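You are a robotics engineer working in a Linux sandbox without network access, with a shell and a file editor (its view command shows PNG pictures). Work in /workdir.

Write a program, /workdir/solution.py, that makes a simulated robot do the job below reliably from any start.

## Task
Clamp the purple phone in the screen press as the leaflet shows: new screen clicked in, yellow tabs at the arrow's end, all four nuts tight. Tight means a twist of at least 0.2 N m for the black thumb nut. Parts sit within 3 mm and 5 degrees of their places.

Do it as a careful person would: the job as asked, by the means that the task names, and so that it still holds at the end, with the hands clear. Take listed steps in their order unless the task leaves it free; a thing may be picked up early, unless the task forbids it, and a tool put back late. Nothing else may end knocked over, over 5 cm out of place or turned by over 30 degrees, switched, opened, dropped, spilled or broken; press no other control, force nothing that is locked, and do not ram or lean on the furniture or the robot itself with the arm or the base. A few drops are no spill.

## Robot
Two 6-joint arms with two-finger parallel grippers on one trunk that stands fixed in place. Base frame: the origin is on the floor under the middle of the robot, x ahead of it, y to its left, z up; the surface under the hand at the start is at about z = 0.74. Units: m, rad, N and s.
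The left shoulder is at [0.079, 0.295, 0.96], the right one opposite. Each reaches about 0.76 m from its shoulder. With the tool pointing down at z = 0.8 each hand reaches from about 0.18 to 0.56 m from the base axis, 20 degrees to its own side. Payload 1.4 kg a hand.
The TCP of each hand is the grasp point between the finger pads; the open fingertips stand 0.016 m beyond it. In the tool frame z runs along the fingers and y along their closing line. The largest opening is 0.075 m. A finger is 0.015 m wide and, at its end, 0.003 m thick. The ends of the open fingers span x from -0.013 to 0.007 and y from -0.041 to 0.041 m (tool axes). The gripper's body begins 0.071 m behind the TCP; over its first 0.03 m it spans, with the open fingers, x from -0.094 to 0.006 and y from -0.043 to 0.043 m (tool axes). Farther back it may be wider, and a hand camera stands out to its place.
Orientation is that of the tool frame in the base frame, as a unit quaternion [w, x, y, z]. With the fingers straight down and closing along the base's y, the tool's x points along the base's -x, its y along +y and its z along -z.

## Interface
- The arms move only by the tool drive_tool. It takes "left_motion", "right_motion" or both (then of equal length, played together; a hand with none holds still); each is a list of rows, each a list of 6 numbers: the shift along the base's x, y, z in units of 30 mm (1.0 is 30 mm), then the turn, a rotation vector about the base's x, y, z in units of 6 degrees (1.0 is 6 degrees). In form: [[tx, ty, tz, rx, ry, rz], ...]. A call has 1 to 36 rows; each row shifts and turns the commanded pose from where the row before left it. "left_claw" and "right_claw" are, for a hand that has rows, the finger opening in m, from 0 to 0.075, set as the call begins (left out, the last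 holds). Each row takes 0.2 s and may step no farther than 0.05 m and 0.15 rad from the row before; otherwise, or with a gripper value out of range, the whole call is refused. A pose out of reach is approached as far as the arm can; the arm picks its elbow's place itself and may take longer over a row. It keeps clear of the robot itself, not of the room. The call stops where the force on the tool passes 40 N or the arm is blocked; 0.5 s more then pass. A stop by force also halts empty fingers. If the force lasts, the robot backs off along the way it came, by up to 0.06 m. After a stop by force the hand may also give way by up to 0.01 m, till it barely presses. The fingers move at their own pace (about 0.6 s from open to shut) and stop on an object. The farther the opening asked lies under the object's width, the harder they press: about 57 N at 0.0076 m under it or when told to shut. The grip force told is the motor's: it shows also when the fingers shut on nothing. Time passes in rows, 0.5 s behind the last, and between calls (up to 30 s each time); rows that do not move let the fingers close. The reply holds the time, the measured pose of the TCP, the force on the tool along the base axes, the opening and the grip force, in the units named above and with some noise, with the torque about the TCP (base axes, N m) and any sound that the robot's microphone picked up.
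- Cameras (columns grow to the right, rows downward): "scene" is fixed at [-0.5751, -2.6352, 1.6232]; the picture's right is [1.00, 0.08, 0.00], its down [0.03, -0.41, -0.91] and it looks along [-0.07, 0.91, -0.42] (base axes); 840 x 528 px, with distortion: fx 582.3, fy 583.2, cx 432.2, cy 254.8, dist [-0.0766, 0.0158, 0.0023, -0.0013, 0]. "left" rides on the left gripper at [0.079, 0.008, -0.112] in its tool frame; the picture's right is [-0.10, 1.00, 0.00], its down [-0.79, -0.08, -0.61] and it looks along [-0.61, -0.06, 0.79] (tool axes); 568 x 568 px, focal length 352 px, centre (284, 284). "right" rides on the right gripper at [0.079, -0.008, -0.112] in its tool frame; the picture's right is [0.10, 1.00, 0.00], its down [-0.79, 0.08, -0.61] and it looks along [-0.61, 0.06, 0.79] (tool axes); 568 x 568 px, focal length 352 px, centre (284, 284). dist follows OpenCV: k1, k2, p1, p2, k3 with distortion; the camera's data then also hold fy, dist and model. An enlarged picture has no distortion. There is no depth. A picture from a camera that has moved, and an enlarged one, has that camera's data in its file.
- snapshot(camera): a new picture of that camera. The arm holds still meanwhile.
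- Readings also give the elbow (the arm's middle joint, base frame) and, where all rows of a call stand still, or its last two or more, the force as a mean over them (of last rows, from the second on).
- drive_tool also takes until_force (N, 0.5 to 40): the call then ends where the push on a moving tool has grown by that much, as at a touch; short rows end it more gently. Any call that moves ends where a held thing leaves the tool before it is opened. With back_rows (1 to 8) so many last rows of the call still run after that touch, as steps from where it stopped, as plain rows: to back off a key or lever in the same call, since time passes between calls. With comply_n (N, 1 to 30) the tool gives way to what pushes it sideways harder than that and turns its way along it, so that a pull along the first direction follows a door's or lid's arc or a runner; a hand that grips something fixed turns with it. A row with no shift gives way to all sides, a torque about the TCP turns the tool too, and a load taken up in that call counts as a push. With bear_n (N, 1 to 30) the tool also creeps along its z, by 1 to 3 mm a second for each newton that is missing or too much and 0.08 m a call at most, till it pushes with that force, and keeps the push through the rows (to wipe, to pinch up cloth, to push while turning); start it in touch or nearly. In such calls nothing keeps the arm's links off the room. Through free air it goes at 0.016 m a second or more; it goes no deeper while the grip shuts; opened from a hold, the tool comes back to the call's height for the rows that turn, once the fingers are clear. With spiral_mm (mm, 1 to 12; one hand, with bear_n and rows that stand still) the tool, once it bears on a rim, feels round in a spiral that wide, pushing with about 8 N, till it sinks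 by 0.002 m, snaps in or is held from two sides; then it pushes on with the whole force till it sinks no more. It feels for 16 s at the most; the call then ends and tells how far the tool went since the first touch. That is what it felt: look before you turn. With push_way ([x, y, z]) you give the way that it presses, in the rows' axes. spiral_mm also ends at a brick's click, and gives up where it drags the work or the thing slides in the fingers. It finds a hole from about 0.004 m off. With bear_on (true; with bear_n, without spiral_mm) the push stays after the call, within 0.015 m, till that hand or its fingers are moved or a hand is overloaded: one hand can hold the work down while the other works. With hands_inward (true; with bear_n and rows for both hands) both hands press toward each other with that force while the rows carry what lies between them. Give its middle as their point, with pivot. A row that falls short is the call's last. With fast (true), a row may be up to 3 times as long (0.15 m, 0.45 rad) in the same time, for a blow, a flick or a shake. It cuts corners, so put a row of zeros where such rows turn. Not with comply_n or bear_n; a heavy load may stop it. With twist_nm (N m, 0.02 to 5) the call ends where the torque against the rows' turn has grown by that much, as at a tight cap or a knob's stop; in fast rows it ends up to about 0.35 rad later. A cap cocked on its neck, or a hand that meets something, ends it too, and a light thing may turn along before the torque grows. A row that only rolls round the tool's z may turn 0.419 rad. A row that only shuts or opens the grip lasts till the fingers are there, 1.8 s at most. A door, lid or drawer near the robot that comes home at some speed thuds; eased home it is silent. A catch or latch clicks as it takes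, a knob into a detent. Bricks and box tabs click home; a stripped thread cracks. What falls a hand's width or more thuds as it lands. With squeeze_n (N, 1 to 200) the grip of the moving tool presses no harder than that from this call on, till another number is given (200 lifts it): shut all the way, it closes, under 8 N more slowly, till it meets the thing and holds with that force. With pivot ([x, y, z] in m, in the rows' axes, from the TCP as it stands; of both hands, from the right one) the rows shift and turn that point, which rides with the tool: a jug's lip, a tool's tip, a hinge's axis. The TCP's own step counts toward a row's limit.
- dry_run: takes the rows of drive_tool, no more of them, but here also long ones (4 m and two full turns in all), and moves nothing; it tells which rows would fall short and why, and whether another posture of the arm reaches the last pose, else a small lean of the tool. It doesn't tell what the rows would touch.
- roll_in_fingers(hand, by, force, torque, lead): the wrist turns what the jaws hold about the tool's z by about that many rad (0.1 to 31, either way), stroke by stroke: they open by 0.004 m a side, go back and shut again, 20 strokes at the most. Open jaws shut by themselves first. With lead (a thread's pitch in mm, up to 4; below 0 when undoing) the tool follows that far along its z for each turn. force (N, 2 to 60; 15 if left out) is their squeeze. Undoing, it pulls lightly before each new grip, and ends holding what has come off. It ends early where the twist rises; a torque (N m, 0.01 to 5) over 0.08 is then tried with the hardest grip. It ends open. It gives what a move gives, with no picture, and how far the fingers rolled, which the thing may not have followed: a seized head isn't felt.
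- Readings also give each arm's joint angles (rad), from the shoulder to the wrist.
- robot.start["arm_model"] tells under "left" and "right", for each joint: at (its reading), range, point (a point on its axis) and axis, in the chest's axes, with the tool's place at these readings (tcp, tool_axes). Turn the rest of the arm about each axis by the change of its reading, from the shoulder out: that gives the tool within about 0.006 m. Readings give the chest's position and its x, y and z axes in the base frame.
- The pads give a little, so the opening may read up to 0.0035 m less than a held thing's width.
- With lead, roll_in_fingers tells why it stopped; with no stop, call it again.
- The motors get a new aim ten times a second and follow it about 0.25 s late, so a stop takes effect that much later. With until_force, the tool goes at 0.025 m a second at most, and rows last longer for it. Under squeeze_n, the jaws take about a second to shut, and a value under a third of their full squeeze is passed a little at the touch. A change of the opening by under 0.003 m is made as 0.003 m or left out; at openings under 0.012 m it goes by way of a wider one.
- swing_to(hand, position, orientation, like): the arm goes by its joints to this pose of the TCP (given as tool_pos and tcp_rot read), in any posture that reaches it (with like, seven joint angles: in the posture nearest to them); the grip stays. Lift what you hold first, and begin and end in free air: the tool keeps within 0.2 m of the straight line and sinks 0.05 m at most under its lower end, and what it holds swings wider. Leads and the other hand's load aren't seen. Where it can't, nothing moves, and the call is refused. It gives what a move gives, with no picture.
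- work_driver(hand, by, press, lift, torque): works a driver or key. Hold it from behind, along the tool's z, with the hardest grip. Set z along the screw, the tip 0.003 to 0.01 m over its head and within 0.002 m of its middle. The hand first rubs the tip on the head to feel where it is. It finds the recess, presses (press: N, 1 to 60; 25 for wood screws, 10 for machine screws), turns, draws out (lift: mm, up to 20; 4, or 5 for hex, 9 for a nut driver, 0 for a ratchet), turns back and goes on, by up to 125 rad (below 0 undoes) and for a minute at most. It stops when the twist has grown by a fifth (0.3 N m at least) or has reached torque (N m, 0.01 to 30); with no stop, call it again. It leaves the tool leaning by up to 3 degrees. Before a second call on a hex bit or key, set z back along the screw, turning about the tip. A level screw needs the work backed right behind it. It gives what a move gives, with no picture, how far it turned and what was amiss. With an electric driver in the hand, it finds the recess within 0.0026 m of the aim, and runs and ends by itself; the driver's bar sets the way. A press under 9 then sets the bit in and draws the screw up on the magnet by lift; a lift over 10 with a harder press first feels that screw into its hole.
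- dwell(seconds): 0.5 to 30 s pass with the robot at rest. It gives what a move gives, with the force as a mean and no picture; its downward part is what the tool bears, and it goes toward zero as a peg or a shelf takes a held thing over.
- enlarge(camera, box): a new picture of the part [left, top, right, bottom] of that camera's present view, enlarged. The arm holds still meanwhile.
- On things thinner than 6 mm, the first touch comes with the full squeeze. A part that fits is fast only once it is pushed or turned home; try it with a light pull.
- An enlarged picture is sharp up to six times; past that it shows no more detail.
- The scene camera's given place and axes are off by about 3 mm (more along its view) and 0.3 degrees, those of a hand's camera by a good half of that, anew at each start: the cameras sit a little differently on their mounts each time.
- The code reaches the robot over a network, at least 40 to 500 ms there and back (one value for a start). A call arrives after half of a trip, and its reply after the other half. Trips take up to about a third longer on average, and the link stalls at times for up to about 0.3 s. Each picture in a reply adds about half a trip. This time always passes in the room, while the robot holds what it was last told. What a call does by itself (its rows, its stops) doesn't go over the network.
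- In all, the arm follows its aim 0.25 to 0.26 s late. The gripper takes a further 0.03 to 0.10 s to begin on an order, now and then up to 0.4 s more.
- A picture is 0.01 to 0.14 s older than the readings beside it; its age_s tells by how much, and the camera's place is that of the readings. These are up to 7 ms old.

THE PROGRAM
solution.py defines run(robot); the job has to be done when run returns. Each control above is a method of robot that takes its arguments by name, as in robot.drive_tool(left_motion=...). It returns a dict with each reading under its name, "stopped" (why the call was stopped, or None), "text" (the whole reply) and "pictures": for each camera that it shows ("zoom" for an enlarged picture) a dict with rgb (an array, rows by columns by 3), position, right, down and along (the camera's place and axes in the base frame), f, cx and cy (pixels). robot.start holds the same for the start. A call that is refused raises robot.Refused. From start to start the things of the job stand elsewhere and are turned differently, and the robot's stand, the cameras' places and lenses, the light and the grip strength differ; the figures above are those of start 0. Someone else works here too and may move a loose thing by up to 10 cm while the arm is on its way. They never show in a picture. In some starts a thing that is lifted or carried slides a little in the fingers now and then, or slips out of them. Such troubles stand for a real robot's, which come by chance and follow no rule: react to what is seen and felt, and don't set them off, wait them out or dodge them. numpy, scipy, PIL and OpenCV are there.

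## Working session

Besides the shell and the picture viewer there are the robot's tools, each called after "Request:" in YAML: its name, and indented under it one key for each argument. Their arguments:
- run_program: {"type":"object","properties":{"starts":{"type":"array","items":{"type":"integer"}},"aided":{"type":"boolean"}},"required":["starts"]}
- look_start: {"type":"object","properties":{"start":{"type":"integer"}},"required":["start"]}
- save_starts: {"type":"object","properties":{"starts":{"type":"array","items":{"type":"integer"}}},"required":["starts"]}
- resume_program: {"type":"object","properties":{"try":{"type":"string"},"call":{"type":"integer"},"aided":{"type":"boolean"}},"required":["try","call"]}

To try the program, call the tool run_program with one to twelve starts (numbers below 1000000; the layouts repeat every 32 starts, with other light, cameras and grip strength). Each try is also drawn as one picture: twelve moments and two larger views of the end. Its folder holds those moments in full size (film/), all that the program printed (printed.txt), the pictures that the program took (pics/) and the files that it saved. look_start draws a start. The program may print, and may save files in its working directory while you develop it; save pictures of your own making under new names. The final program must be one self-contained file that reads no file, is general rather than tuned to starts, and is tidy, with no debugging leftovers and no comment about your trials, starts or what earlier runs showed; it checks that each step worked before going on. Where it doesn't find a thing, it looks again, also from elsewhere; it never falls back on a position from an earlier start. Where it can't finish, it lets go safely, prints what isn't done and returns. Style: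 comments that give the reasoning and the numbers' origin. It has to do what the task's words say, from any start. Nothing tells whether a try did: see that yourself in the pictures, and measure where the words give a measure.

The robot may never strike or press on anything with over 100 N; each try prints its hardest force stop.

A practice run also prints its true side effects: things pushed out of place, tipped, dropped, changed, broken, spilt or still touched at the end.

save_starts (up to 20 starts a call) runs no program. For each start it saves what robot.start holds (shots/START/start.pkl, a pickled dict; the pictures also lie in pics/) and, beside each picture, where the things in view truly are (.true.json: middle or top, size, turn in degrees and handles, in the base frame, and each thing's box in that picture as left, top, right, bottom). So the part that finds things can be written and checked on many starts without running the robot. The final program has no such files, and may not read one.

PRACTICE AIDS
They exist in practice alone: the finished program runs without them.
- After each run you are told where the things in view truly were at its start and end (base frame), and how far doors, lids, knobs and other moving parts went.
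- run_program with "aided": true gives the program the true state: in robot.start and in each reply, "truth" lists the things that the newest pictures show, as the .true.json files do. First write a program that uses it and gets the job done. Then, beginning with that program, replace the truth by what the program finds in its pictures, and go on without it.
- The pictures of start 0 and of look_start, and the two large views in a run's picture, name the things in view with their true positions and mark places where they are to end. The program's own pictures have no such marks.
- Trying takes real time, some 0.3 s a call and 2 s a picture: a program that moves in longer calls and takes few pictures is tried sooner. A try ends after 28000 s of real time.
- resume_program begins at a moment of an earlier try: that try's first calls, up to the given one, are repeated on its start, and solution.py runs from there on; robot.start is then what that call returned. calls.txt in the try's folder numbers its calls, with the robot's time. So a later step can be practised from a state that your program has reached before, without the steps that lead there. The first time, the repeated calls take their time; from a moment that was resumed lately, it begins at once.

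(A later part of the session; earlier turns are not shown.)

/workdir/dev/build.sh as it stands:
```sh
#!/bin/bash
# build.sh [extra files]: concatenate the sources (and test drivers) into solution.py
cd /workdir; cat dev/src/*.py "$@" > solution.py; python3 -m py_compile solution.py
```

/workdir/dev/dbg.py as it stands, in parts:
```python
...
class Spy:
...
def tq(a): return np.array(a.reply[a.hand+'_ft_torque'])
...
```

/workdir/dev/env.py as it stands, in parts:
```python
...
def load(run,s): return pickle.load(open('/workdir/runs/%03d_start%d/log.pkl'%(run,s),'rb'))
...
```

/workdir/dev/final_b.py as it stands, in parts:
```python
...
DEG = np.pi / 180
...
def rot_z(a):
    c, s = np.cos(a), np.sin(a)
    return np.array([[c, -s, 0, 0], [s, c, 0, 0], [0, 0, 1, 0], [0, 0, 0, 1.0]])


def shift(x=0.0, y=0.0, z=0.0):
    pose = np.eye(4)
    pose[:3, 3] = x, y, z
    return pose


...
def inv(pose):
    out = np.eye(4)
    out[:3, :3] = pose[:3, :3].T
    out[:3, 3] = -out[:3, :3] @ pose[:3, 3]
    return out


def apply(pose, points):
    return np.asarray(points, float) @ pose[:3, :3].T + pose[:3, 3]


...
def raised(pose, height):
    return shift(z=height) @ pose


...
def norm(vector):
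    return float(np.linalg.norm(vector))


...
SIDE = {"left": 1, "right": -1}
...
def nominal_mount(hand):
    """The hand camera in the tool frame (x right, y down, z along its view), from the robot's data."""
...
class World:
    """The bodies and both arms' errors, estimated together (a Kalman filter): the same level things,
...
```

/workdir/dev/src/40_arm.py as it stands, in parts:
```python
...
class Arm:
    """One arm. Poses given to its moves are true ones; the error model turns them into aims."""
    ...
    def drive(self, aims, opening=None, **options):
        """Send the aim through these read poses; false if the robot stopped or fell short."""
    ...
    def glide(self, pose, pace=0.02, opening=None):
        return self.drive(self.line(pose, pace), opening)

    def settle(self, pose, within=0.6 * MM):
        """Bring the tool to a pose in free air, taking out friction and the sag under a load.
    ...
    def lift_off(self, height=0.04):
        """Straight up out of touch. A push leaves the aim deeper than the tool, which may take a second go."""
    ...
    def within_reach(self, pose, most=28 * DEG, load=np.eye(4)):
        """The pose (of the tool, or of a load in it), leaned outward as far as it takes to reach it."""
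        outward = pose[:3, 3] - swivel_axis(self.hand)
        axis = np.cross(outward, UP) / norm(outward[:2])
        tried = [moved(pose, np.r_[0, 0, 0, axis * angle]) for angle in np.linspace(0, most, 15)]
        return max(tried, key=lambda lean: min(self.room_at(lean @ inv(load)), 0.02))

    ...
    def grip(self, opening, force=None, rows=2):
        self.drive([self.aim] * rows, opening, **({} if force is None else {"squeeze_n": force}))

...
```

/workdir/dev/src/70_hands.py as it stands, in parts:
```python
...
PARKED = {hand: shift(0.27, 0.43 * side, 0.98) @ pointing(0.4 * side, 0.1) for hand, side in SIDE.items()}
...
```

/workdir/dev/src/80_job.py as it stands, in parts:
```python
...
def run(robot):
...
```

Request:
run_program:
  starts: [64,65,66,67,68,69,70,71,72,73,74,75]

```text
start 64: the program ran to its end; ended at 2777 s after 1252 calls; force stops 0; side effects: none; picture: runs/073_start64/film.png
truly, at the start (base frame, m): screen press base middle [0.524, 0.173, 0.775], turned -76.0 degrees; purple phone middle [0.328, 0.431, 0.756], turned -87.0 degrees; yellow cushion pad middle [0.508, 0.441, 0.756], turned -87.0 degrees; pressure plate middle [0.558, -0.112, 0.757], turned -96.0 degrees; blue end stop middle [0.381, 0.167, 0.753], turned -36.0 degrees; red clamp bar middle [0.484, -0.105, 0.757], turned -96.0 degrees; blue end stop middle [0.292, 0.186, 0.753], turned 172.0 degrees; red clamp bar middle [0.429, -0.099, 0.757], turned -96.0 degrees; new black screen middle [0.418, 0.436, 0.753], turned -87.0 degrees; black thumb nut middle [0.363, 0.092, 0.748], turned 56.0 degrees; black thumb nut middle [0.295, -0.012, 0.748], turned -76.0 degrees; black thumb nut middle [0.366, -0.12, 0.753], turned -96.0 degrees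; black thumb nut middle [0.278, -0.194, 0.748], turned 166.0 degrees; clamp rest middle [0.469, -0.103, 0.746], turned -96.0 degrees; phone rest middle [0.418, 0.436, 0.746], turned -87.0 degrees
truly, at the end (base frame, m): screen press base middle [0.525, 0.173, 0.775], turned -77.0 degrees; purple phone middle [0.526, 0.174, 0.766], turned -77.0 degrees; yellow cushion pad middle [0.525, 0.175, 0.774], turned 104.0 degrees; pressure plate middle [0.525, 0.174, 0.783], turned 103.0 degrees; blue end stop middle [0.541, 0.107, 0.769], turned -77.0 degrees; red clamp bar middle [0.534, 0.138, 0.793], turned -167.0 degrees; red clamp bar middle [0.517, 0.208, 0.793], turned 13.0 degrees; new black screen middle [0.526, 0.174, 0.769], turned -76.0 degrees; black thumb nut middle [0.578, 0.149, 0.806], turned -50.0 degrees; black thumb nut middle [0.561, 0.219, 0.806], turned -143.0 degrees; black thumb nut middle [0.488, 0.128, 0.806], turned 91.0 degrees; black thumb nut middle [0.472, 0.198, 0.806], turned 1.0 degrees; phone rest middle [0.418, 0.436, 0.746], turned -87.0 degrees; screw stand middle [0.538, -0.54, 0.746], turned -90.0 degrees; knurled thumb screw middle [0.458, -0.685, 0.783], turned -90.0 degrees; yellow rear shell middle [0.458, -0.74, 0.771], turned -90.0 degrees
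Setback: the fingers stand on a nut.
Setback: the fingers missed a nut.
Setback: the base is not where it was.

start 65: the program ran to its end; ended at 3492 s after 1516 calls; force stops 0; side effects: none; picture: runs/073_start65/film.png
truly, at the start (base frame, m): screen press base middle [0.581, 0.248, 0.775], turned 103.0 degrees; purple phone middle [0.401, 0.509, 0.756], turned -96.0 degrees; yellow cushion pad middle [0.58, 0.491, 0.756], turned -96.0 degrees; pressure plate middle [0.567, -0.085, 0.757], turned -105.0 degrees; blue end stop middle [0.422, 0.269, 0.753], turned -53.0 degrees; red clamp bar middle [0.494, -0.065, 0.757], turned -105.0 degrees; blue end stop middle [0.331, 0.245, 0.753], turned 101.0 degrees; red clamp bar middle [0.441, -0.05, 0.757], turned -105.0 degrees; new black screen middle [0.491, 0.5, 0.753], turned -96.0 degrees; black thumb nut middle [0.335, 0.179, 0.748], turned 150.0 degrees; black thumb nut middle [0.342, 0.024, 0.748], turned 95.0 degrees; black thumb nut middle [0.376, -0.061, 0.753], turned -105.0 degrees; black thumb nut middle [0.445, -0.153, 0.753], turned 143.0 degrees; knurled thumb screw middle [0.508, -0.635, 0.783], turned -90.0 degrees; phone rest middle [0.491, 0.5, 0.746], turned -96.0 degrees; clamp rest middle [0.48, -0.061, 0.746], turned -105.0 degrees
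truly, at the end (base frame, m): screen press base middle [0.581, 0.248, 0.775], turned 103.0 degrees; purple phone middle [0.582, 0.247, 0.766], turned 103.0 degrees; yellow cushion pad middle [0.581, 0.25, 0.774], turned 103.0 degrees; pressure plate middle [0.582, 0.247, 0.783], turned -78.0 degrees; blue end stop middle [0.597, 0.181, 0.769], turned -77.0 degrees; red clamp bar middle [0.589, 0.212, 0.793], turned 12.0 degrees; red clamp bar middle [0.573, 0.283, 0.793], turned 12.0 degrees; new black screen middle [0.582, 0.247, 0.769], turned 103.0 degrees; black thumb nut middle [0.634, 0.223, 0.806], turned -53.0 degrees; black thumb nut middle [0.618, 0.293, 0.806], turned 70.0 degrees; black thumb nut middle [0.544, 0.203, 0.806], turned -127.0 degrees; black thumb nut middle [0.528, 0.273, 0.806], turned 116.0 degrees; phone rest middle [0.491, 0.5, 0.746], turned -96.0 degrees; knurled thumb screw middle [0.508, -0.635, 0.783], turned -90.0 degrees; screw stand middle [0.588, -0.49, 0.746], turned -90.0 degrees; yellow rear shell middle [0.508, -0.69, 0.771], turned -90.0 degrees

start 66: the program ran to its end; ended at 3267 s after 1244 calls; force stops 0; side effects: none; picture: runs/073_start66/film.png
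truly, at the start (base frame, m): screen press base middle [0.49, 0.186, 0.775], turned 114.0 degrees; purple phone middle [0.386, 0.473, 0.756], turned -89.0 degrees; yellow cushion pad middle [0.566, 0.475, 0.756], turned -89.0 degrees; pressure plate middle [0.538, -0.129, 0.757], turned -104.0 degrees; blue end stop middle [0.331, 0.291, 0.753], turned 73.0 degrees; red clamp bar middle [0.465, -0.111, 0.757], turned -104.0 degrees; blue end stop middle [0.342, 0.103, 0.753], turned 52.0 degrees; red clamp bar middle [0.412, -0.098, 0.757], turned -104.0 degrees; new black screen middle [0.476, 0.474, 0.753], turned -89.0 degrees; black thumb nut middle [0.32, -0.017, 0.751], turned -86.0 degrees; black thumb nut middle [0.349, -0.069, 0.753], turned 171.0 degrees; black thumb nut middle [0.347, -0.11, 0.753], turned -104.0 degrees; black thumb nut middle [0.256, -0.152, 0.748], turned 59.0 degrees; clamp rest middle [0.451, -0.107, 0.746], turned -104.0 degrees; phone rest middle [0.476, 0.474, 0.746], turned -89.0 degrees
truly, at the end (base frame, m): screen press base middle [0.49, 0.187, 0.775], turned 114.0 degrees; pressure plate middle [0.488, 0.187, 0.783], turned -66.0 degrees; blue end stop middle [0.462, 0.249, 0.769], turned 114.0 degrees; red clamp bar middle [0.475, 0.219, 0.793], turned 24.0 degrees; blue end stop middle [0.518, 0.124, 0.769], turned -64.0 degrees; red clamp bar middle [0.504, 0.154, 0.793], turned 24.0 degrees; black thumb nut middle [0.547, 0.173, 0.806], turned -153.0 degrees; black thumb nut middle [0.517, 0.238, 0.806], turned -77.0 degrees; black thumb nut middle [0.463, 0.135, 0.806], turned -30.0 degrees; black thumb nut middle [0.434, 0.2, 0.806], turned 109.0 degrees; phone rest middle [0.476, 0.474, 0.746], turned -89.0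 degrees; screw stand middle [0.538, -0.54, 0.746], turned -90.0 degrees; yellow rear shell middle [0.458, -0.74, 0.771], turned -90.0 degrees; rugged cellphone middle [0.458, -0.74, 0.766], turned -90.0 degrees; clamp rest middle [0.451, -0.107, 0.746], turned -104.0 degrees
Setback: the plate slipped out of the fingers.
Setback: the nut is not where it was.

start 67: the program ran to its end; ended at 2716 s after 1193 calls; force stops 0; side effects: none; picture: runs/073_start67/film.png
truly, at the start (base frame, m): screen press base middle [0.486, 0.173, 0.775], turned -78.0 degrees; purple phone middle [0.367, 0.473, 0.756], turned -79.0 degrees; yellow cushion pad middle [0.544, 0.506, 0.756], turned -79.0 degrees; pressure plate middle [0.567, -0.116, 0.757], turned -89.0 degrees; blue end stop middle [0.321, 0.153, 0.753], turned -1.0 degrees; red clamp bar middle [0.492, -0.118, 0.757], turned -89.0 degrees; blue end stop middle [0.358, 0.291, 0.753], turned -15.0 degrees; red clamp bar middle [0.437, -0.119, 0.757], turned -89.0 degrees; new black screen middle [0.456, 0.489, 0.753], turned -79.0 degrees; black thumb nut middle [0.356, 0.071, 0.748], turned 90.0 degrees; black thumb nut middle [0.283, 0.024, 0.748], turned -39.0 degrees; black thumb nut middle [0.37, -0.135, 0.753], turned -145.0 degrees; black thumb nut middle [0.49, -0.245, 0.753], turned -177.0 degrees; knurled thumb screw middle [0.458, -0.685, 0.783], turned -90.0 degrees; screw stand middle [0.538, -0.54, 0.746], turned -90.0 degrees; phone rest middle [0.456, 0.489, 0.746], turned -79.0 degrees
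truly, at the end (base frame, m): screen press base middle [0.486, 0.173, 0.775], turned -78.0 degrees; purple phone middle [0.487, 0.174, 0.766], turned -78.0 degrees; yellow cushion pad middle [0.487, 0.174, 0.774], turned 101.0 degrees; pressure plate middle [0.487, 0.172, 0.783], turned 102.0 degrees; blue end stop middle [0.501, 0.106, 0.769], turned -78.0 degrees; red clamp bar middle [0.494, 0.138, 0.793], turned -169.0 degrees; blue end stop middle [0.472, 0.241, 0.769], turned 102.0 degrees; red clamp bar middle [0.478, 0.208, 0.793], turned 12.0 degrees; black thumb nut middle [0.539, 0.147, 0.806], turned -21.0 degrees; black thumb nut middle [0.524, 0.218, 0.806], turned 51.0 degrees; black thumb nut middle [0.449, 0.128, 0.806], turned -20.0 degrees; black thumb nut middle [0.434, 0.199, 0.806], turned 40.0 degrees; phone rest middle [0.456, 0.489, 0.746], turned -79.0 degrees; knurled thumb screw middle [0.458, -0.685, 0.783], turned -90.0 degrees; screw stand middle [0.538, -0.54, 0.746], turned -90.0 degrees; yellow rear shell middle [0.458, -0.74, 0.771], turned -90.0 degrees

start 68: the program ran to its end; ended at 2731 s after 1227 calls; force stops 0; side effects: none; picture: runs/073_start68/film.png
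truly, at the start (base frame, m): screen press base middle [0.495, 0.116, 0.775], turned -91.0 degrees; purple phone middle [0.327, 0.409, 0.756], turned -82.0 degrees; yellow cushion pad middle [0.505, 0.435, 0.756], turned -82.0 degrees; pressure plate middle [0.543, -0.179, 0.757], turned -98.0 degrees; blue end stop middle [0.32, 0.181, 0.753], turned 27.0 degrees; red clamp bar middle [0.469, -0.168, 0.757], turned -98.0 degrees; blue end stop middle [0.259, -0.013, 0.753], turned -3.0 degrees; red clamp bar middle [0.414, -0.16, 0.757], turned -98.0 degrees; new black screen middle [0.416, 0.422, 0.753], turned -82.0 degrees; black thumb nut middle [0.299, 0.059, 0.748], turned -5.0 degrees; black thumb nut middle [0.317, -0.104, 0.751], turned 136.0 degrees; black thumb nut middle [0.327, -0.023, 0.748], turned 47.0 degrees; black thumb nut middle [0.265, -0.197, 0.748], turned 121.0 degrees; clamp rest middle [0.454, -0.166, 0.746], turned -98.0 degrees; phone rest middle [0.416, 0.422, 0.746], turned -82.0 degrees
truly, at the end (base frame, m): screen press base middle [0.495, 0.116, 0.775], turned -91.0 degrees; yellow cushion pad middle [0.496, 0.117, 0.774], turned 89.0 degrees; pressure plate middle [0.497, 0.115, 0.783], turned -91.0 degrees; blue end stop middle [0.495, 0.047, 0.769], turned -92.0 degrees; red clamp bar middle [0.495, 0.081, 0.793], turned 179.0 degrees; blue end stop middle [0.497, 0.185, 0.769], turned 90.0 degrees; red clamp bar middle [0.496, 0.151, 0.793], turned -1.0 degrees; black thumb nut middle [0.541, 0.079, 0.806], turned -36.0 degrees; black thumb nut middle [0.449, 0.081, 0.806], turned 112.0 degrees; black thumb nut middle [0.542, 0.151, 0.807], turned -11.0 degrees; black thumb nut middle [0.45, 0.153, 0.806], turned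 -91.0 degrees; phone rest middle [0.416, 0.422, 0.746], turned -82.0 degrees; screw stand middle [0.538, -0.59, 0.746], turned -90.0 degrees; knurled thumb screw middle [0.458, -0.735, 0.783], turned -90.0 degrees; clamp rest middle [0.454, -0.166, 0.746], turned -98.0 degrees
Setback: the plate slipped out of the fingers.
Setback: the nut is not where it was.

start 69: the program ran to its end; ended at 3272 s after 1284 calls; force stops 0; side effects: none; picture: runs/073_start69/film.png
truly, at the start (base frame, m): screen press base middle [0.499, 0.199, 0.775], turned -161.0 degrees; purple phone middle [0.365, 0.443, 0.756], turned -87.0 degrees; yellow cushion pad middle [0.545, 0.453, 0.756], turned -87.0 degrees; pressure plate middle [0.56, -0.103, 0.757], turned -93.0 degrees; blue end stop middle [0.313, 0.156, 0.753], turned -53.0 degrees; red clamp bar middle [0.485, -0.098, 0.757], turned -93.0 degrees; blue end stop middle [0.321, 0.274, 0.753], turned -78.0 degrees; red clamp bar middle [0.43, -0.095, 0.757], turned -93.0 degrees; new black screen middle [0.455, 0.448, 0.753], turned -87.0 degrees; black thumb nut middle [0.327, 0.074, 0.748], turned 14.0 degrees; black thumb nut middle [0.359, -0.07, 0.753], turned 154.0 degrees; black thumb nut middle [0.269, -0.108, 0.748], turned 152.0 degrees; black thumb nut middle [0.323, -0.195, 0.751], turned -56.0 degrees; screw stand middle [0.538, -0.54, 0.746], turned -90.0 degrees; knurled thumb screw middle [0.458, -0.685, 0.783], turned -90.0 degrees; clamp rest middle [0.47, -0.097, 0.746], turned -93.0 degrees
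truly, at the end (base frame, m): screen press base middle [0.499, 0.199, 0.775], turned -161.0 degrees; pressure plate middle [0.498, 0.199, 0.783], turned -161.0 degrees; blue end stop middle [0.564, 0.221, 0.769], turned 20.0 degrees; red clamp bar middle [0.532, 0.211, 0.793], turned -71.0 degrees; blue end stop middle [0.434, 0.177, 0.769], turned -161.0 degrees; red clamp bar middle [0.465, 0.187, 0.793], turned -72.0 degrees; black thumb nut middle [0.548, 0.167, 0.806], turned 81.0 degrees; black thumb nut middle [0.518, 0.254, 0.806], turned -143.0 degrees; black thumb nut middle [0.48, 0.144, 0.806], turned -172.0 degrees; black thumb nut middle [0.45, 0.231, 0.806], turned 145.0 degrees; phone rest middle [0.455, 0.448, 0.746], turned -87.0 degrees; screw stand middle [0.538, -0.54, 0.746], turned -90.0 degrees; knurled thumb screw middle [0.458, -0.685, 0.783], turned -90.0 degrees; yellow rear shell middle [0.458, -0.74, 0.771], turned -90.0 degrees; rugged cellphone middle [0.458, -0.74, 0.766], turned -90.0 degrees; clamp rest middle [0.47, -0.097, 0.746], turned -93.0 degrees
Setback: the nut is not where it was.

start 70: the program ran to its end; ended at 2332 s after 1035 calls; force stops 0; side effects: none; picture: runs/073_start70/film.png
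truly, at the start (base frame, m): screen press base middle [0.452, 0.194, 0.775], turned 89.0 degrees; purple phone middle [0.353, 0.516, 0.756], turned -109.0 degrees; yellow cushion pad middle [0.524, 0.458, 0.756], turned -109.0 degrees; pressure plate middle [0.54, -0.107, 0.757], turned -99.0 degrees; blue end stop middle [0.318, 0.162, 0.753], turned -73.0 degrees; red clamp bar middle [0.466, -0.094, 0.757], turned -99.0 degrees; blue end stop middle [0.587, 0.13, 0.753], turned -156.0 degrees; red clamp bar middle [0.412, -0.086, 0.757], turned -99.0 degrees; new black screen middle [0.439, 0.487, 0.753], turned -109.0 degrees; black thumb nut middle [0.387, 0.038, 0.751], turned -35.0 degrees; black thumb nut middle [0.286, 0.083, 0.748], turned 25.0 degrees; black thumb nut middle [0.262, -0.109, 0.748], turned -124.0 degrees; black thumb nut middle [0.338, -0.1, 0.753], turned -72.0 degrees; clamp rest middle [0.451, -0.092, 0.746], turned -99.0 degrees; phone rest middle [0.439, 0.487, 0.746], turned -109.0 degrees; leaflet middle [0.729, 0.197, 0.873], turned -90.0 degrees
truly, at the end (base frame, m): screen press base middle [0.452, 0.194, 0.775], turned 89.0 degrees; purple phone middle [0.452, 0.194, 0.766], turned 89.0 degrees; yellow cushion pad middle [0.452, 0.194, 0.774], turned -92.0 degrees; pressure plate middle [0.453, 0.195, 0.783], turned -91.0 degrees; blue end stop middle [0.453, 0.263, 0.769], turned 89.0 degrees; red clamp bar middle [0.451, 0.158, 0.793], turned -1.0 degrees; blue end stop middle [0.451, 0.126, 0.769], turned -91.0 degrees; red clamp bar middle [0.453, 0.23, 0.793], turned -1.0 degrees; black thumb nut middle [0.498, 0.23, 0.806], turned -154.0 degrees; black thumb nut middle [0.497, 0.158, 0.806], turned 120.0 degrees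; black thumb nut middle [0.405, 0.159, 0.806], turned 180.0 degrees; phone rest middle [0.439, 0.487, 0.746], turned -109.0 degrees; screw stand middle [0.538, -0.54, 0.746], turned -90.0 degrees; yellow rear shell middle [0.458, -0.74, 0.771], turned -90.0 degrees; rugged cellphone middle [0.458, -0.74, 0.766], turned -90.0 degrees; clamp rest middle [0.451, -0.092, 0.746], turned -99.0 degrees

start 71: the program ran to its end; ended at 3209 s after 1435 calls; force stops 0; side effects: none; picture: runs/073_start71/film.png
truly, at the start (base frame, m): screen press base middle [0.563, 0.097, 0.775], turned -77.0 degrees; purple phone middle [0.405, 0.348, 0.756], turned -69.0 degrees; yellow cushion pad middle [0.573, 0.413, 0.756], turned -69.0 degrees; pressure plate middle [0.593, -0.18, 0.757], turned -90.0 degrees; blue end stop middle [0.414, 0.12, 0.753], turned 48.0 degrees; red clamp bar middle [0.518, -0.18, 0.757], turned -90.0 degrees; blue end stop middle [0.386, 0.012, 0.753], turned -14.0 degrees; red clamp bar middle [0.463, -0.18, 0.757], turned -90.0 degrees; new black screen middle [0.489, 0.38, 0.753], turned -69.0 degrees; black thumb nut middle [0.32, -0.1, 0.748], turned -151.0 degrees; black thumb nut middle [0.331, -0.157, 0.748], turned 20.0 degrees; black thumb nut middle [0.332, -0.218, 0.748], turned -26.0 degrees; phone rest middle [0.489, 0.38, 0.746], turned -69.0 degrees; clamp rest middle [0.503, -0.18, 0.746], turned -90.0 degrees
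truly, at the end (base frame, m): screen press base middle [0.563, 0.097, 0.775], turned -77.0 degrees; purple phone middle [0.563, 0.096, 0.766], turned -77.0 degrees; yellow cushion pad middle [0.563, 0.099, 0.774], turned -77.0 degrees; pressure plate middle [0.563, 0.098, 0.783], turned 103.0 degrees; blue end stop middle [0.547, 0.164, 0.769], turned 103.0 degrees; blue end stop middle [0.578, 0.03, 0.769], turned -77.0 degrees; red clamp bar middle [0.555, 0.132, 0.793], turned 13.0 degrees; new black screen middle [0.563, 0.096, 0.769], turned -77.0 degrees; black thumb nut middle [0.616, 0.072, 0.806], turned 53.0 degrees; black thumb nut middle [0.6, 0.142, 0.806], turned -110.0 degrees; black thumb nut middle [0.51, 0.122, 0.806], turned 1.0 degrees; phone rest middle [0.489, 0.38, 0.746], turned -69.0 degrees; clamp rest middle [0.503, -0.18, 0.746], turned -90.0 degrees; screw stand middle [0.588, -0.64, 0.746], turned -90.0 degrees
Setback: the nut is not where it was.

start 72: the program ran to its end; ended at 2758 s after 1125 calls; force stops 0; side effects: none; picture: runs/073_start72/film.png
truly, at the start (base frame, m): screen press base middle [0.412, 0.246, 0.775], turned -167.0 degrees; purple phone middle [0.316, 0.505, 0.756], turned -84.0 degrees; yellow cushion pad middle [0.495, 0.524, 0.756], turned -84.0 degrees; pressure plate middle [0.509, 0.008, 0.757], turned -89.0 degrees; blue end stop middle [0.243, 0.321, 0.753], turned 92.0 degrees; red clamp bar middle [0.434, 0.007, 0.757], turned -89.0 degrees; blue end stop middle [0.242, 0.184, 0.753], turned -114.0 degrees; red clamp bar middle [0.379, 0.006, 0.757], turned -89.0 degrees; new black screen middle [0.406, 0.515, 0.753], turned -84.0 degrees; black thumb nut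 middle [0.232, 0.115, 0.748], turned 180.0 degrees; black thumb nut middle [0.267, 0.075, 0.753], turned 99.0 degrees; black thumb nut middle [0.252, -0.069, 0.748], turned -135.0 degrees; black thumb nut middle [0.365, -0.154, 0.748], turned 11.0 degrees; clamp rest middle [0.419, 0.006, 0.746], turned -89.0 degrees; phone rest middle [0.406, 0.515, 0.746], turned -84.0 degrees; leaflet middle [0.693, 0.16, 0.873], turned -92.0 degrees
truly, at the end (base frame, m): screen press base middle [0.412, 0.246, 0.775], turned -167.0 degrees; purple phone middle [0.413, 0.247, 0.766], turned -167.0 degrees; yellow cushion pad middle [0.413, 0.246, 0.774], turned -167.0 degrees; pressure plate middle [0.414, 0.246, 0.783], turned 13.0 degrees; blue end stop middle [0.346, 0.23, 0.769], turned -166.0 degrees; red clamp bar middle [0.447, 0.254, 0.793], turned 103.0 degrees; blue end stop middle [0.48, 0.262, 0.769], turned 13.0 degrees; red clamp bar middle [0.377, 0.237, 0.793], turned 103.0 degrees; black thumb nut middle [0.458, 0.209, 0.806], turned -23.0 degrees; black thumb nut middle [0.388, 0.193, 0.806], turned -110.0 degrees; black thumb nut middle [0.437, 0.299, 0.806], turned -72.0 degrees; black thumb nut middle [0.367, 0.282, 0.806], turned 74.0 degrees; phone rest middle [0.406, 0.515, 0.746], turned -84.0 degrees; knurled thumb screw middle [0.408, -0.635, 0.783], turned -90.0 degrees; screw stand middle [0.488, -0.49, 0.746], turned -90.0 degrees; yellow rear shell middle [0.408, -0.69, 0.771], turned -90.0 degrees

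start 73: the program ran to its end; ended at 2447 s after 1071 calls; force stops 0; side effects: none; picture: runs/073_start73/film.png
truly, at the start (base frame, m): screen press base middle [0.417, 0.177, 0.775], turned -94.0 degrees; yellow cushion pad middle [0.48, 0.483, 0.756], turned -90.0 degrees; pressure plate middle [0.494, -0.09, 0.757], turned -94.0 degrees; blue end stop middle [0.279, 0.131, 0.753], turned 112.0 degrees; red clamp bar middle [0.419, -0.085, 0.757], turned -94.0 degrees; blue end stop middle [0.218, -0.047, 0.753], turned 22.0 degrees; red clamp bar middle [0.364, -0.081, 0.757], turned -94.0 degrees; new black screen middle [0.39, 0.482, 0.753], turned -90.0 degrees; black thumb nut middle [0.279, 0.014, 0.753], turned -86.0 degrees; black thumb nut middle [0.307, -0.048, 0.753], turned -94.0 degrees; black thumb nut middle [0.314, -0.183, 0.753], turned -45.0 degrees; black thumb nut middle [0.449, -0.255, 0.748], turned -48.0 degrees; clamp rest middle [0.404, -0.084, 0.746], turned -94.0 degrees; leaflet middle [0.696, 0.106, 0.873], turned -83.0 degrees
truly, at the end (base frame, m): screen press base middle [0.417, 0.177, 0.775], turned -94.0 degrees; purple phone middle [0.417, 0.177, 0.766], turned -94.0 degrees; yellow cushion pad middle [0.418, 0.176, 0.774], turned 87.0 degrees; pressure plate middle [0.418, 0.177, 0.783], turned -94.0 degrees; blue end stop middle [0.422, 0.246, 0.769], turned 86.0 degrees; red clamp bar middle [0.419, 0.212, 0.793], turned -5.0 degrees; blue end stop middle [0.412, 0.108, 0.769], turned -95.0 degrees; red clamp bar middle [0.415, 0.141, 0.793], turned -4.0 degrees; new black screen middle [0.417, 0.177, 0.769], turned -94.0 degrees; black thumb nut middle [0.465, 0.21, 0.806], turned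 15.0 degrees; black thumb nut middle [0.373, 0.216, 0.806], turned 94.0 degrees; black thumb nut middle [0.368, 0.144, 0.806], turned -39.0 degrees; phone rest middle [0.39, 0.482, 0.746], turned -90.0 degrees; screw stand middle [0.488, -0.54, 0.746], turned -90.0 degrees; knurled thumb screw middle [0.408, -0.685, 0.783], turned -90.0 degrees; yellow rear shell middle [0.408, -0.74, 0.771], turned -90.0 degrees
Setback: the screen slipped out of the fingers over its place.

start 74: the program ran to its end; ended at 2340 s after 888 calls; force stops 0; side effects: none; picture: runs/073_start74/film.png
truly, at the start (base frame, m): screen press base middle [0.445, 0.276, 0.775], turned -23.0 degrees; purple phone middle [0.298, 0.569, 0.756], turned -82.0 degrees; yellow cushion pad middle [0.477, 0.593, 0.756], turned -82.0 degrees; pressure plate middle [0.505, 0.027, 0.757], turned -92.0 degrees; blue end stop middle [0.28, 0.337, 0.753], turned 33.0 degrees; red clamp bar middle [0.43, 0.029, 0.757], turned -92.0 degrees; blue end stop middle [0.289, 0.197, 0.753], turned 1.0 degrees; red clamp bar middle [0.375, 0.031, 0.757], turned -92.0 degrees; new black screen middle [0.387, 0.581, 0.753], turned -82.0 degrees; black thumb nut middle [0.305, 0.119, 0.753], turned -92.0 degrees; black thumb nut middle [0.228, 0.111, 0.748], turned 176.0 degrees; black thumb nut middle [0.235, -0.001, 0.748], turned -123.0 degrees; black thumb nut middle [0.236, -0.091, 0.748], turned 169.0 degrees; clamp rest middle [0.415, 0.03, 0.746], turned -92.0 degrees; phone rest middle [0.387, 0.581, 0.746], turned -82.0 degrees; leaflet middle [0.7, 0.295, 0.873], turned -91.0 degrees
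truly, at the end (base frame, m): screen press base middle [0.445, 0.276, 0.775], turned -23.0 degrees; purple phone middle [0.446, 0.276, 0.766], turned -23.0 degrees; yellow cushion pad middle [0.446, 0.277, 0.774], turned -24.0 degrees; pressure plate middle [0.447, 0.277, 0.783], turned -23.0 degrees; blue end stop middle [0.382, 0.303, 0.769], turned 157.0 degrees; red clamp bar middle [0.478, 0.263, 0.793], turned -114.0 degrees; blue end stop middle [0.509, 0.25, 0.769], turned -23.0 degrees; red clamp bar middle [0.412, 0.29, 0.793], turned -113.0 degrees; black thumb nut middle [0.496, 0.304, 0.807], turned 174.0 degrees; black thumb nut middle [0.46, 0.22, 0.807], turned 91.0 degrees; black thumb nut middle [0.43, 0.332, 0.807], turned 125.0 degrees; black thumb nut middle [0.394, 0.248, 0.807], turned 75.0 degrees; knurled thumb screw middle [0.408, -0.585, 0.783], turned -90.0 degrees; phone rest middle [0.387, 0.581, 0.746], turned -82.0 degrees; screw stand middle [0.488, -0.44, 0.746], turned -90.0 degrees; yellow rear shell middle [0.408, -0.64, 0.771], turned -90.0 degrees

start 75: the program ran to its end; ended at 3130 s after 1408 calls; force stops 0; side effects: none; picture: runs/073_start75/film.png
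truly, at the start (base frame, m): screen press base middle [0.533, 0.212, 0.775], turned 88.0 degrees; purple phone middle [0.341, 0.445, 0.756], turned -82.0 degrees; yellow cushion pad middle [0.519, 0.471, 0.756], turned -82.0 degrees; pressure plate middle [0.558, -0.105, 0.757], turned -89.0 degrees; blue end stop middle [0.384, 0.174, 0.753], turned 175.0 degrees; red clamp bar middle [0.484, -0.107, 0.757], turned -89.0 degrees; blue end stop middle [0.303, 0.226, 0.753], turned -102.0 degrees; red clamp bar middle [0.429, -0.109, 0.757], turned -89.0 degrees; new black screen middle [0.43, 0.458, 0.753], turned -82.0 degrees; black thumb nut middle [0.469, 0.073, 0.748], turned 170.0 degrees; black thumb nut middle [0.308, 0.059, 0.748], turned -165.0 degrees; black thumb nut middle [0.362, -0.109, 0.753], turned 71.0 degrees; black thumb nut middle [0.289, -0.119, 0.748], turned -68.0 degrees; phone rest middle [0.43, 0.458, 0.746], turned -82.0 degrees; screw stand middle [0.538, -0.54, 0.746], turned -90.0 degrees; knurled thumb screw middle [0.458, -0.685, 0.783], turned -90.0 degrees
truly, at the end (base frame, m): screen press base middle [0.533, 0.212, 0.775], turned 88.0 degrees; yellow cushion pad middle [0.533, 0.211, 0.774], turned -92.0 degrees; pressure plate middle [0.534, 0.212, 0.783], turned -92.0 degrees; blue end stop middle [0.536, 0.281, 0.769], turned 88.0 degrees; red clamp bar middle [0.534, 0.249, 0.793], turned -2.0 degrees; blue end stop middle [0.531, 0.143, 0.769], turned -93.0 degrees; red clamp bar middle [0.531, 0.176, 0.793], turned -2.0 degrees; black thumb nut middle [0.581, 0.246, 0.806], turned 105.0 degrees; black thumb nut middle [0.578, 0.174, 0.806], turned 101.0 degrees; black thumb nut middle [0.486, 0.178, 0.806],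 turned -50.0 degrees; phone rest middle [0.43, 0.458, 0.746], turned -82.0 degrees; screw stand middle [0.538, -0.54, 0.746], turned -90.0 degrees; yellow rear shell middle [0.458, -0.74, 0.771], turned -90.0 degrees; rugged cellphone middle [0.458, -0.74, 0.766], turned -90.0 degrees; clamp rest middle [0.469, -0.108, 0.746], turned -89.0 degrees; knurled thumb screw middle [0.458, -0.795, 0.783], turned -90.0 degrees
Setback: the stop is not where it was.
Setback: the bar slipped out of the fingers.
```

```bash
cd /workdir/runs; cat 073_start74/pics/$(ls 073_start74/pics | grep json | tail -1); cat > ../dev/visits.py <<'E'
import sys,glob,json,numpy as np
d=sys.argv[1]
f=sorted(glob.glob(d+'/pics/*.json'),key=lambda f:int(f.split('/')[-1].split('_')[0]))
f=[x for x in f if 'true' not in x and 'zoom' not in x]
out=[]
for x in f:
    j=json.load(open(x)); n=int(x.split('/')[-1].split('_')[0]); s=1 if 'left' in x else -1
    R=np.array([j['right'],j['down'],j['along']]).T
    M=np.array([[-0.0973*s,-0.7870,-0.6092],[0.9953,-0.0769*s,-0.0595*s],[0,-0.612,0.7908]])
    T=R@M.T; p=np.array(j['position'])-T@[0.079,0.0078*s,-0.1123]
    out.append(f"{n}{'LR'[s<0]}({p[0]*1e3:.0f},{p[1]*1e3:.0f},{p[2]*1e3:.0f})")
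a,b=int(sys.argv[2]),int(sys.argv[3])
print(' '.join(o for o in out if a<=int(o.split('L')[0].split('R')[0])<=b))
E
python3 ../dev/visits.py 073_start74 440 2000; tail -42 073_start74/calls.txt | tr '\n' ';'
```

```text
{"position": [0.3611, 0.3081, 0.9364], "right": [-0.2312, 0.9719, 0.0427], "down": [0.8138, 0.1692, 0.5559], "along": [0.5331, 0.1634, -0.8301], "f": 352.2, "cx": 284.0, "cy": 284.0, "age_s": 0.092}441L(499,302,819) 448L(498,302,819) 454L(498,303,820) 460L(498,303,818) 467L(498,303,818) 473L(498,302,818) 479L(499,302,817) 487L(498,302,816) 493L(498,302,815) 500L(394,250,856) 504L(395,249,822) 513L(396,248,820) 519L(396,249,819) 526L(396,248,820) 532L(396,249,819) 538L(396,249,819) 545L(396,248,818) 551L(395,248,817) 557L(395,248,817) 564L(395,248,817) 570L(395,248,815) 576L(432,330,855) 579L(432,330,820) 589L(432,329,818) 598L(431,330,820) 605L(432,330,820) 612L(432,329,818) 618L(432,329,818) 624L(432,329,817) 631L(432,330,817) 639L(431,330,816) 645L(432,329,816) 651L(431,329,815) 657L(462,221,857) 664L(461,220,821) 673L(462,220,821) 679L(462,220,819) 685L(462,220,819) 692L(462,220,819) 699L(462,221,818) 705L(462,220,818) 711L(461,220,818) 717L(462,220,816) 725L(462,221,817) 731L(462,221,816) 737L(429,331,853) 741L(429,331,819) 747L(394,250,853) 753L(393,250,819) 760L(460,223,855) 764L(460,222,820) 770L(497,302,855) 773L(497,303,819) 779L(430,330,852) 785L(430,332,819) 791L(393,252,854) 795L(393,249,820) 802L(497,303,856) 806L(497,303,819) 812L(461,222,853) 816L(460,222,819) 822L(429,329,853) 826L(431,330,820) 832L(394,251,853) 836L(394,250,820) 842L(461,222,854) 849L(460,222,819) 855L(498,302,855) 861L(498,303,820) 867L(430,330,851) 873L(430,331,818) 879L(394,252,853) 883L(394,251,819) 889L(497,302,856) 893L(497,304,819) 900L(460,222,854) 903L(460,221,820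) 909L(394,249,854) 913L(394,250,819) 919L(497,302,856) 926L(497,304,819) 932L(460,223,853) 936L(461,222,819) 942L(429,330,853) 945L(430,329,819)
847 2246.9 s snapshot;848 2249.1 s drive_tool;849 2251.1 s drive_tool;850 2253.0 s drive_tool;851 2255.2 s drive_tool;852 2258.2 s drive_tool;853 2258.8 s snapshot;854 2262.9 s drive_tool;855 2266.0 s drive_tool;856 2269.2 s drive_tool;857 2272.3 s drive_tool;858 2275.5 s drive_tool;859 2278.7 s drive_tool;860 2279.2 s snapshot;861 2281.5 s drive_tool;862 2283.4 s drive_tool;863 2285.1 s drive_tool;864 2287.4 s drive_tool;865 2289.2 s drive_tool;866 2289.6 s snapshot;867 2293.7 s drive_tool;868 2296.8 s drive_tool;869 2299.9 s drive_tool;870 2300.3 s snapshot;871 2302.7 s drive_tool;872 2306.0 s drive_tool;873 2307.7 s drive_tool;874 2309.9 s drive_tool;875 2312.2 s drive_tool;876 2312.6 s snapshot;877 2316.9 s drive_tool;878 2320.2 s drive_tool;879 2320.6 s snapshot;880 2322.9 s drive_tool;881 2324.4 s drive_tool;882 2325.9 s drive_tool;883 2328.0 s drive_tool;884 2330.9 s dwell;885 2332.7 s drive_tool;886 2334.8 s drive_tool;887 2336.0 s drive_tool;888 2339.4 s drive_tool;
```

```bash
cd /workdir/runs; cat > ../dev/rounds.py <<'E'
import sys,subprocess,re,glob
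for d in sorted(glob.glob(sys.argv[1]+'_start*')):
    t=subprocess.run(['python3','../dev/visits.py',d,'0','9999'],capture_output=True,text=True).stdout
    v=[tuple(map(int,m)) for m in re.findall(r'\((-?\d+),(-?\d+),(-?\d+)\)',t)]
    n=0
    while v[-2*n-2][2]>v[-2*n-1][2]+15: n+=1
    print(d,n/4,end='; ')
E
python3 ../dev/rounds.py 070; echo; python3 ../dev/rounds.py 071; echo; python3 ../dev/rounds.py 073; echo; python3 ../dev/visits.py 073_start64 600 1100; grep "^turn" 070_start33/v.txt | tail -24 | cut -c1-80
```

```text
070_start31 8.0; 070_start32 7.0; 070_start33 8.0; 070_start34 6.0; 070_start35 6.0; 070_start36 7.0; 070_start37 9.0; 070_start38 7.0; 070_start39 9.0; 070_start40 8.0; 070_start50 9.0; 070_start63 10.0; 
071_start41 8.0; 071_start42 0.0; 071_start43 4.0; 071_start45 7.0; 071_start46 8.0; 071_start47 8.0; 071_start51 9.0; 071_start53 9.0; 071_start56 8.0; 071_start57 8.0; 071_start58 9.0; 071_start62 8.0; 
073_start64 8.0; 073_start65 8.0; 073_start66 8.0; 073_start67 10.0; 073_start68 8.0; 073_start69 8.0; 073_start70 7.0; 073_start71 9.0; 073_start72 8.0; 073_start73 8.0; 073_start74 5.0; 073_start75 11.0; 
602L(577,148,813) 613L(576,149,811) 620L(489,130,860) 625L(488,129,824) 634L(488,129,821) 643L(487,129,821) 651L(488,129,823) 663L(488,128,822) 670L(488,128,821) 682L(488,128,820) 689L(488,128,819) 696L(487,129,818) 702L(488,128,819) 711L(488,127,818) 719L(560,217,854) 725L(561,217,821) 732L(581,215,832) 740L(560,219,856) 743L(561,217,820) 756L(560,216,820) 762L(561,216,819) 768L(560,217,819) 775L(561,216,819) 787L(528,228,821) 794L(611,201,862) 798L(506,191,913) 800L(483,193,920) 802L(478,185,920) 805L(557,216,853) 812L(561,216,819) 824L(560,217,817) 834L(561,217,816) 841L(562,217,817) 848L(562,217,816) 854L(561,217,815) 860L(561,216,813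) 868L(562,216,815) 874L(475,199,860) 878L(472,198,823) 888L(473,199,821) 896L(473,198,821) 902L(472,197,821) 908L(472,197,822) 914L(471,198,819) 921L(472,197,818) 927L(472,198,819) 933L(472,197,819) 940L(473,198,818) 946L(472,197,817) 952L(487,134,855) 957L(486,132,817) 964L(572,152,839) 968L(575,153,805) 974L(472,199,855) 981L(472,201,820) 988L(556,220,844) 993L(558,222,809) 999L(487,132,851) 1005L(487,133,817) 1012L(573,153,841) 1019L(573,152,806) 1025L(474,198,858) 1031L(471,201,821) 1038L(557,220,844) 1043L(557,221,809) 1049L(489,134,852) 1054L(487,133,817) 1060L(472,200,856) 1064L(471,201,820) 1071L(572,154,839) 1076L(574,152,806) 1083L(555,219,845) 1088L(558,221,809) 1094L(487,133,853) 1100L(487,133,816)
turn 2 h -0.67 sup 1.00 tw 0.4 got 28 False Tz 0.2 count 2225 err  F [ 0.8 -1.2 
turn 3 h -1.05 sup 0.87 tw 0.4 got 28 False Tz 0.28 count 2225 err  F [ 5.4 -2.4
turn 0 h -0.90 sup 0.77 tw 0.4 got 28 False Tz 0.2 count 2226 err  F [ 7.6 -2.  
turn 1 h -1.27 sup 0.61 tw 0.4 got 29 False Tz 0.19 count 2227 err  F [-6.6 -0.3
turn 3 h -1.15 sup 0.88 tw 0.4 got 27 False Tz 0.34 count 2252 err  F [ 4.7 -1.5
turn 2 h -0.75 sup 1.00 tw 0.4 got 28 False Tz 0.41 count 2253 err  F [ 3.8 -1.8
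turn 0 h -0.96 sup 0.78 tw 0.4 got 28 False Tz 0.3 count 2253 err  F [ 4.8 -0.2 
turn 1 h -1.33 sup 0.57 tw 0.4 got 29 False Tz 0.21 count 2255 err  F [-7.5 -0.1
turn 3 h -1.18 sup 0.88 tw 0.4 got 27 False Tz 0.37 count 2280 err  F [ 6.7 -2.5
turn 0 h -1.00 sup 0.84 tw 0.4 got 27 False Tz 0.37 count 2281 err  F [-4.8  1.5
turn 2 h -0.80 sup 0.97 tw 0.4 got 28 False Tz 0.42 count 2282 err  F [-6.3 -1.8
turn 1 h -1.36 sup 0.64 tw 0.4 got 28 False Tz 0.31 count 2283 err  F [-1.3 -0.6
turn 3 h -1.23 sup 0.80 tw 0.4 got 20 True Tz -0.08 count 2300 err  F [3.1 0.7 1
turn 0 h -1.01 sup 0.82 tw 0.4 got 20 True Tz -0.1 count 2301 err  F [ 1.1 -0.8 
turn 2 h -0.86 sup 0.95 tw 0.4 got 28 False Tz 0.37 count 2309 err  F [-6.7 -1.1
turn 1 h -1.38 sup 0.67 tw 0.4 got 21 True Tz -0.23 count 2305 err  F [2.8 0.  0
turn 3 h -1.26 sup 0.87 tw 0.4 got 13 True Tz -0.08 count 2312 err  F [ 7.2 -0.6
turn 0 h -1.12 sup 0.74 tw 0.4 got 27 False Tz 0.37 count 2328 err  F [ 2.5 -0.5
turn 1 h -1.40 sup 0.61 tw 0.4 got 20 True Tz -0.25 count 2325 err  F [2.5 0.4 1
turn 2 h -0.87 sup 0.97 tw 0.4 got 13 True Tz -0.19 count 2322 err  F [-1.8  1. 
turn 3 h -1.30 sup 0.88 tw 0.4 got 3 True Tz -0.15 count 2315 err  F [6.6 0.2 2.
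turn 2 h -0.88 sup 0.95 tw 0.4 got 12 True Tz -0.1 count 2335 err  F [-1.4  1.1 
turn 1 h -1.37 sup 0.63 tw 0.4 got 12 True Tz -0.07 count 2337 err  F [-3.9 -0.8
turn 0 h -1.08 sup 0.78 tw 0.4 got 4 True Tz -0.03 count 2332 err  F [-4.6  1.2 
```

```bash
cd /workdir/dev; cat > mk31.py <<'E'
import sys,glob,json,numpy as np
d='/workdir/runs/'+sys.argv[1]
f=sorted(glob.glob(d+'/pics/*.json'),key=lambda f:int(f.split('/')[-1].split('_')[0]))
f=[x for x in f if 'true' not in x and 'zoom' not in x][-8:]
P=[('left' if 'left' in x else 'right',[json.load(open(x))[k] for k in ('right','down','along','position')]) for x in f]
open('/workdir/dev/d31.py','w').write('CAMS=%r\n'%P+'''
def run(robot):
    r = Spy(robot); w = World(); arms = {h: Arm(r, h, w) for h in SIDE}
    poses = []
    for h, c in CAMS:
        m = np.eye(4); m[:3] = np.array(c).T; m[:3,:3] = Rotation.from_matrix(m[:3,:3]).as_matrix()
        poses.append((h, m @ inv(nominal_mount(h))))
    def nutyaw(arm, at):
        r.snapshot(camera=arm.hand)
        n = [t for t in TRUTH if 'nut' in t['name']]
        t = min(n, key=lambda t: norm(np.array(t['centre'][:2]) - at[:2, 3]))
        return t['yaw'], t['centre'][2]
    for (h, over), (_, at) in zip(poses[::2], poses[1::2]):
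        arm = arms[h]
        arm.glide(arm.within_reach(raised(over, 0.05)), opening=0.039); arm.settle(over); arm.settle(at)
        c = apply(at, [-0.002, 0, 0.009]); out = []
        def turn(a): return shift(*c) @ rot_z(-a * DEG) @ shift(*-c)
        for shut in (0, 1):
            if shut: arm.grip(0.0, 57, rows=1)
            a0 = arm.aim; y0, z = nutyaw(arm, at); row = []
            for k in range(1, 7):
                arm.drive([turn(5 * k - 2.5) @ a0, turn(5 * k) @ a0])
                row.append(f"{tq(arm)[2]:.2f}" + (f"/{(y0 - nutyaw(arm, at)[0] + 180) % 360 - 180:.0f}" if shut else ""))
            out.append(' '.join(row))
            arm.grip(0.039, rows=2)
            if not shut: arm.settle(at)
        print(h, z, 'open:', out[0], '| shut Tz/true turn:', out[1])
        arm.lift_off(0.06)
        if any(p[0] != h for p in poses): arm.glide(PARKED[h])
''')
E
python3 mk31.py 071_start43; ./build.sh dev/dbg.py dev/d31.py; tail -1 ../runs/071_start43/calls.txt; python3 visits.py ../runs/071_start43 880 2000; echo;  python3 visits.py ../runs/071_start42 1000 2000
```

```text
1018 2489.7 s drive_tool
880L(486,173,820) 886L(488,249,853) 890L(517,218,924) 892L(492,223,927) 894L(496,202,932) 897L(491,247,857) 902L(490,248,820) 909L(572,169,863) 915L(572,168,829) 921L(580,242,863) 927L(579,244,827) 933L(487,170,855) 938L(486,173,818) 948L(488,249,853) 952L(490,247,820) 959L(572,170,863) 965L(574,168,830) 971L(579,242,861) 975L(579,243,827) 982L(486,172,853) 988L(486,172,820) 994L(487,248,852) 999L(490,248,820) 1006L(572,169,865) 1010L(573,169,829) 1016L(579,243,863) 1020L(578,243,827) 1026L(486,171,854) 1029L(487,173,819) 1036L(572,168,864) 1041L(573,168,829) 1048L(489,249,856) 1052L(490,248,819) 1058L(578,243,862) 1062L(580,242,828) 1073L(487,172,856) 1078L(487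,173,820)

1002L(428,330,852) 1007L(429,330,818) 1013L(394,250,851) 1017L(394,251,818) 1029L(496,301,857) 1032L(497,304,819) 1038L(462,225,855) 1044L(460,223,820) 1050L(393,250,853) 1056L(394,251,819) 1062L(430,333,854) 1069L(429,332,819) 1080L(494,305,855) 1083L(497,303,818) 1089L(461,224,854) 1094L(459,223,819) 1100L(394,249,853) 1103L(393,252,819) 1109L(431,332,854) 1114L(428,332,818) 1122L(497,305,854) 1126L(497,303,817) 1135L(458,224,854) 1142L(459,223,819) 1148L(395,252,852) 1154L(394,252,819) 1165L(430,332,854) 1171L(429,332,818) 1178L(496,306,855) 1188L(497,303,820) 1199L(458,223,853) 1202L(461,223,820) 1210L(459,222,853) 1215L(459,222,819) 1223L(494,302,854) 1229L(497,303,820) 1240L(394,253,854) 1244L(394,250,819) 1258L(430,332,854) 1261L(429,330,819) 1278L(447,280,847)
```

Request:
resume_program:
  try: "071_start43"
  call: 1018
  aided: true

```text
start 43: the program ran to its end; ended at 2718 s after 140 calls; force stops 0; side effects: none; picture: runs/074_start43/film.png
truly, at the start (base frame, m): screen press base middle [0.533, 0.212, 0.775], turned 88.0 degrees; purple phone middle [0.341, 0.445, 0.756], turned -82.0 degrees; yellow cushion pad middle [0.519, 0.471, 0.756], turned -82.0 degrees; pressure plate middle [0.558, -0.105, 0.757], turned -89.0 degrees; blue end stop middle [0.384, 0.174, 0.753], turned 175.0 degrees; red clamp bar middle [0.484, -0.107, 0.757], turned -89.0 degrees; blue end stop middle [0.303, 0.226, 0.753], turned -102.0 degrees; red clamp bar middle [0.429, -0.109, 0.757], turned -89.0 degrees; new black screen middle [0.43, 0.458, 0.753], turned -82.0 degrees; black thumb nut middle [0.469, 0.073, 0.748], turned 170.0 degrees; black thumb nut middle [0.308, 0.059, 0.748], turned -165.0 degrees; black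 thumb nut middle [0.362, -0.109, 0.753], turned 71.0 degrees; black thumb nut middle [0.289, -0.119, 0.748], turned -68.0 degrees; screw stand middle [0.538, -0.54, 0.746], turned -90.0 degrees; knurled thumb screw middle [0.458, -0.685, 0.783], turned -90.0 degrees; yellow rear shell middle [0.458, -0.74, 0.771], turned -90.0 degrees
truly, at the end (base frame, m): screen press base middle [0.533, 0.212, 0.775], turned 88.0 degrees; purple phone middle [0.533, 0.211, 0.766], turned 88.0 degrees; yellow cushion pad middle [0.534, 0.212, 0.774], turned -92.0 degrees; pressure plate middle [0.534, 0.212, 0.783], turned -92.0 degrees; blue end stop middle [0.536, 0.28, 0.769], turned 86.0 degrees; red clamp bar middle [0.535, 0.248, 0.793], turned -3.0 degrees; blue end stop middle [0.53, 0.143, 0.769], turned -92.0 degrees; red clamp bar middle [0.532, 0.176, 0.793], turned -3.0 degrees; new black screen middle [0.533, 0.211, 0.769], turned 88.0 degrees; black thumb nut middle [0.581, 0.246, 0.807], turned -174.0 degrees; black thumb nut middle [0.489, 0.25, 0.807], turned -166.0 degrees; black thumb nut middle [0.486, 0.178, 0.807], turned 54.0 degrees; leaflet middle [0.751, 0.146, 0.873], turned -88.0 degrees; phone rest middle [0.43, 0.458, 0.746], turned -82.0 degrees; clamp rest middle [0.469, -0.108, 0.746], turned -89.0 degrees; screw stand middle [0.538, -0.54, 0.746], turned -90.0 degrees
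left 0.807 open: 0.04 0.05 0.04 0.03 0.04 0.04 | shut Tz/true turn: 0.25/0 0.48/1 0.45/5 0.52/9 0.52/13 0.55/16
left 0.807 open: 0.02 0.07 0.03 0.06 0.03 -0.01 | shut Tz/true turn: 0.53/0 0.60/4 0.67/8 0.57/9 0.49/9 0.35/10
left 0.807 open: 0.07 0.04 0.05 0.05 0.05 0.05 | shut Tz/true turn: 0.44/1 0.49/5 0.55/8 0.59/12 0.57/15 0.57/16
left 0.807 open: 0.02 0.03 -0.03 0.04 0.03 0.07 | shut Tz/true turn: 0.22/0 0.41/0 0.60/1 0.63/4 0.68/9 0.51/9
```

```bash
cd /workdir/dev; sed -i 's/\[-8:\]$/; f=f[:len(f)-int(sys.argv[2])][-8:]/' mk31.py; python3 mk31.py 071_start42 1; ./build.sh dev/dbg.py dev/d31.py; tail -22 ../runs/071_start42/calls.txt | tr '\n' ';'
```

```text
1201 2680.6 s dwell;1202 2682.0 s drive_tool;1203 2683.7 s drive_tool;1204 2684.8 s dwell;1205 2687.3 s dwell;1206 2690.5 s drive_tool;1207 2690.5 s snapshot;1208 2693.7 s drive_tool;1209 2696.4 s drive_tool;1210 2699.2 s drive_tool;1211 2702.0 s drive_tool;1212 2704.7 s drive_tool;1213 2707.5 s drive_tool;1214 2710.3 s drive_tool;1215 2713.2 s drive_tool;1216 2714.3 s dwell;1217 2716.3 s drive_tool;1218 2717.4 s drive_tool;1219 2718.8 s drive_tool;1220 2720.6 s drive_tool;1221 2721.4 s drive_tool;1222 2726.7 s drive_tool;
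```

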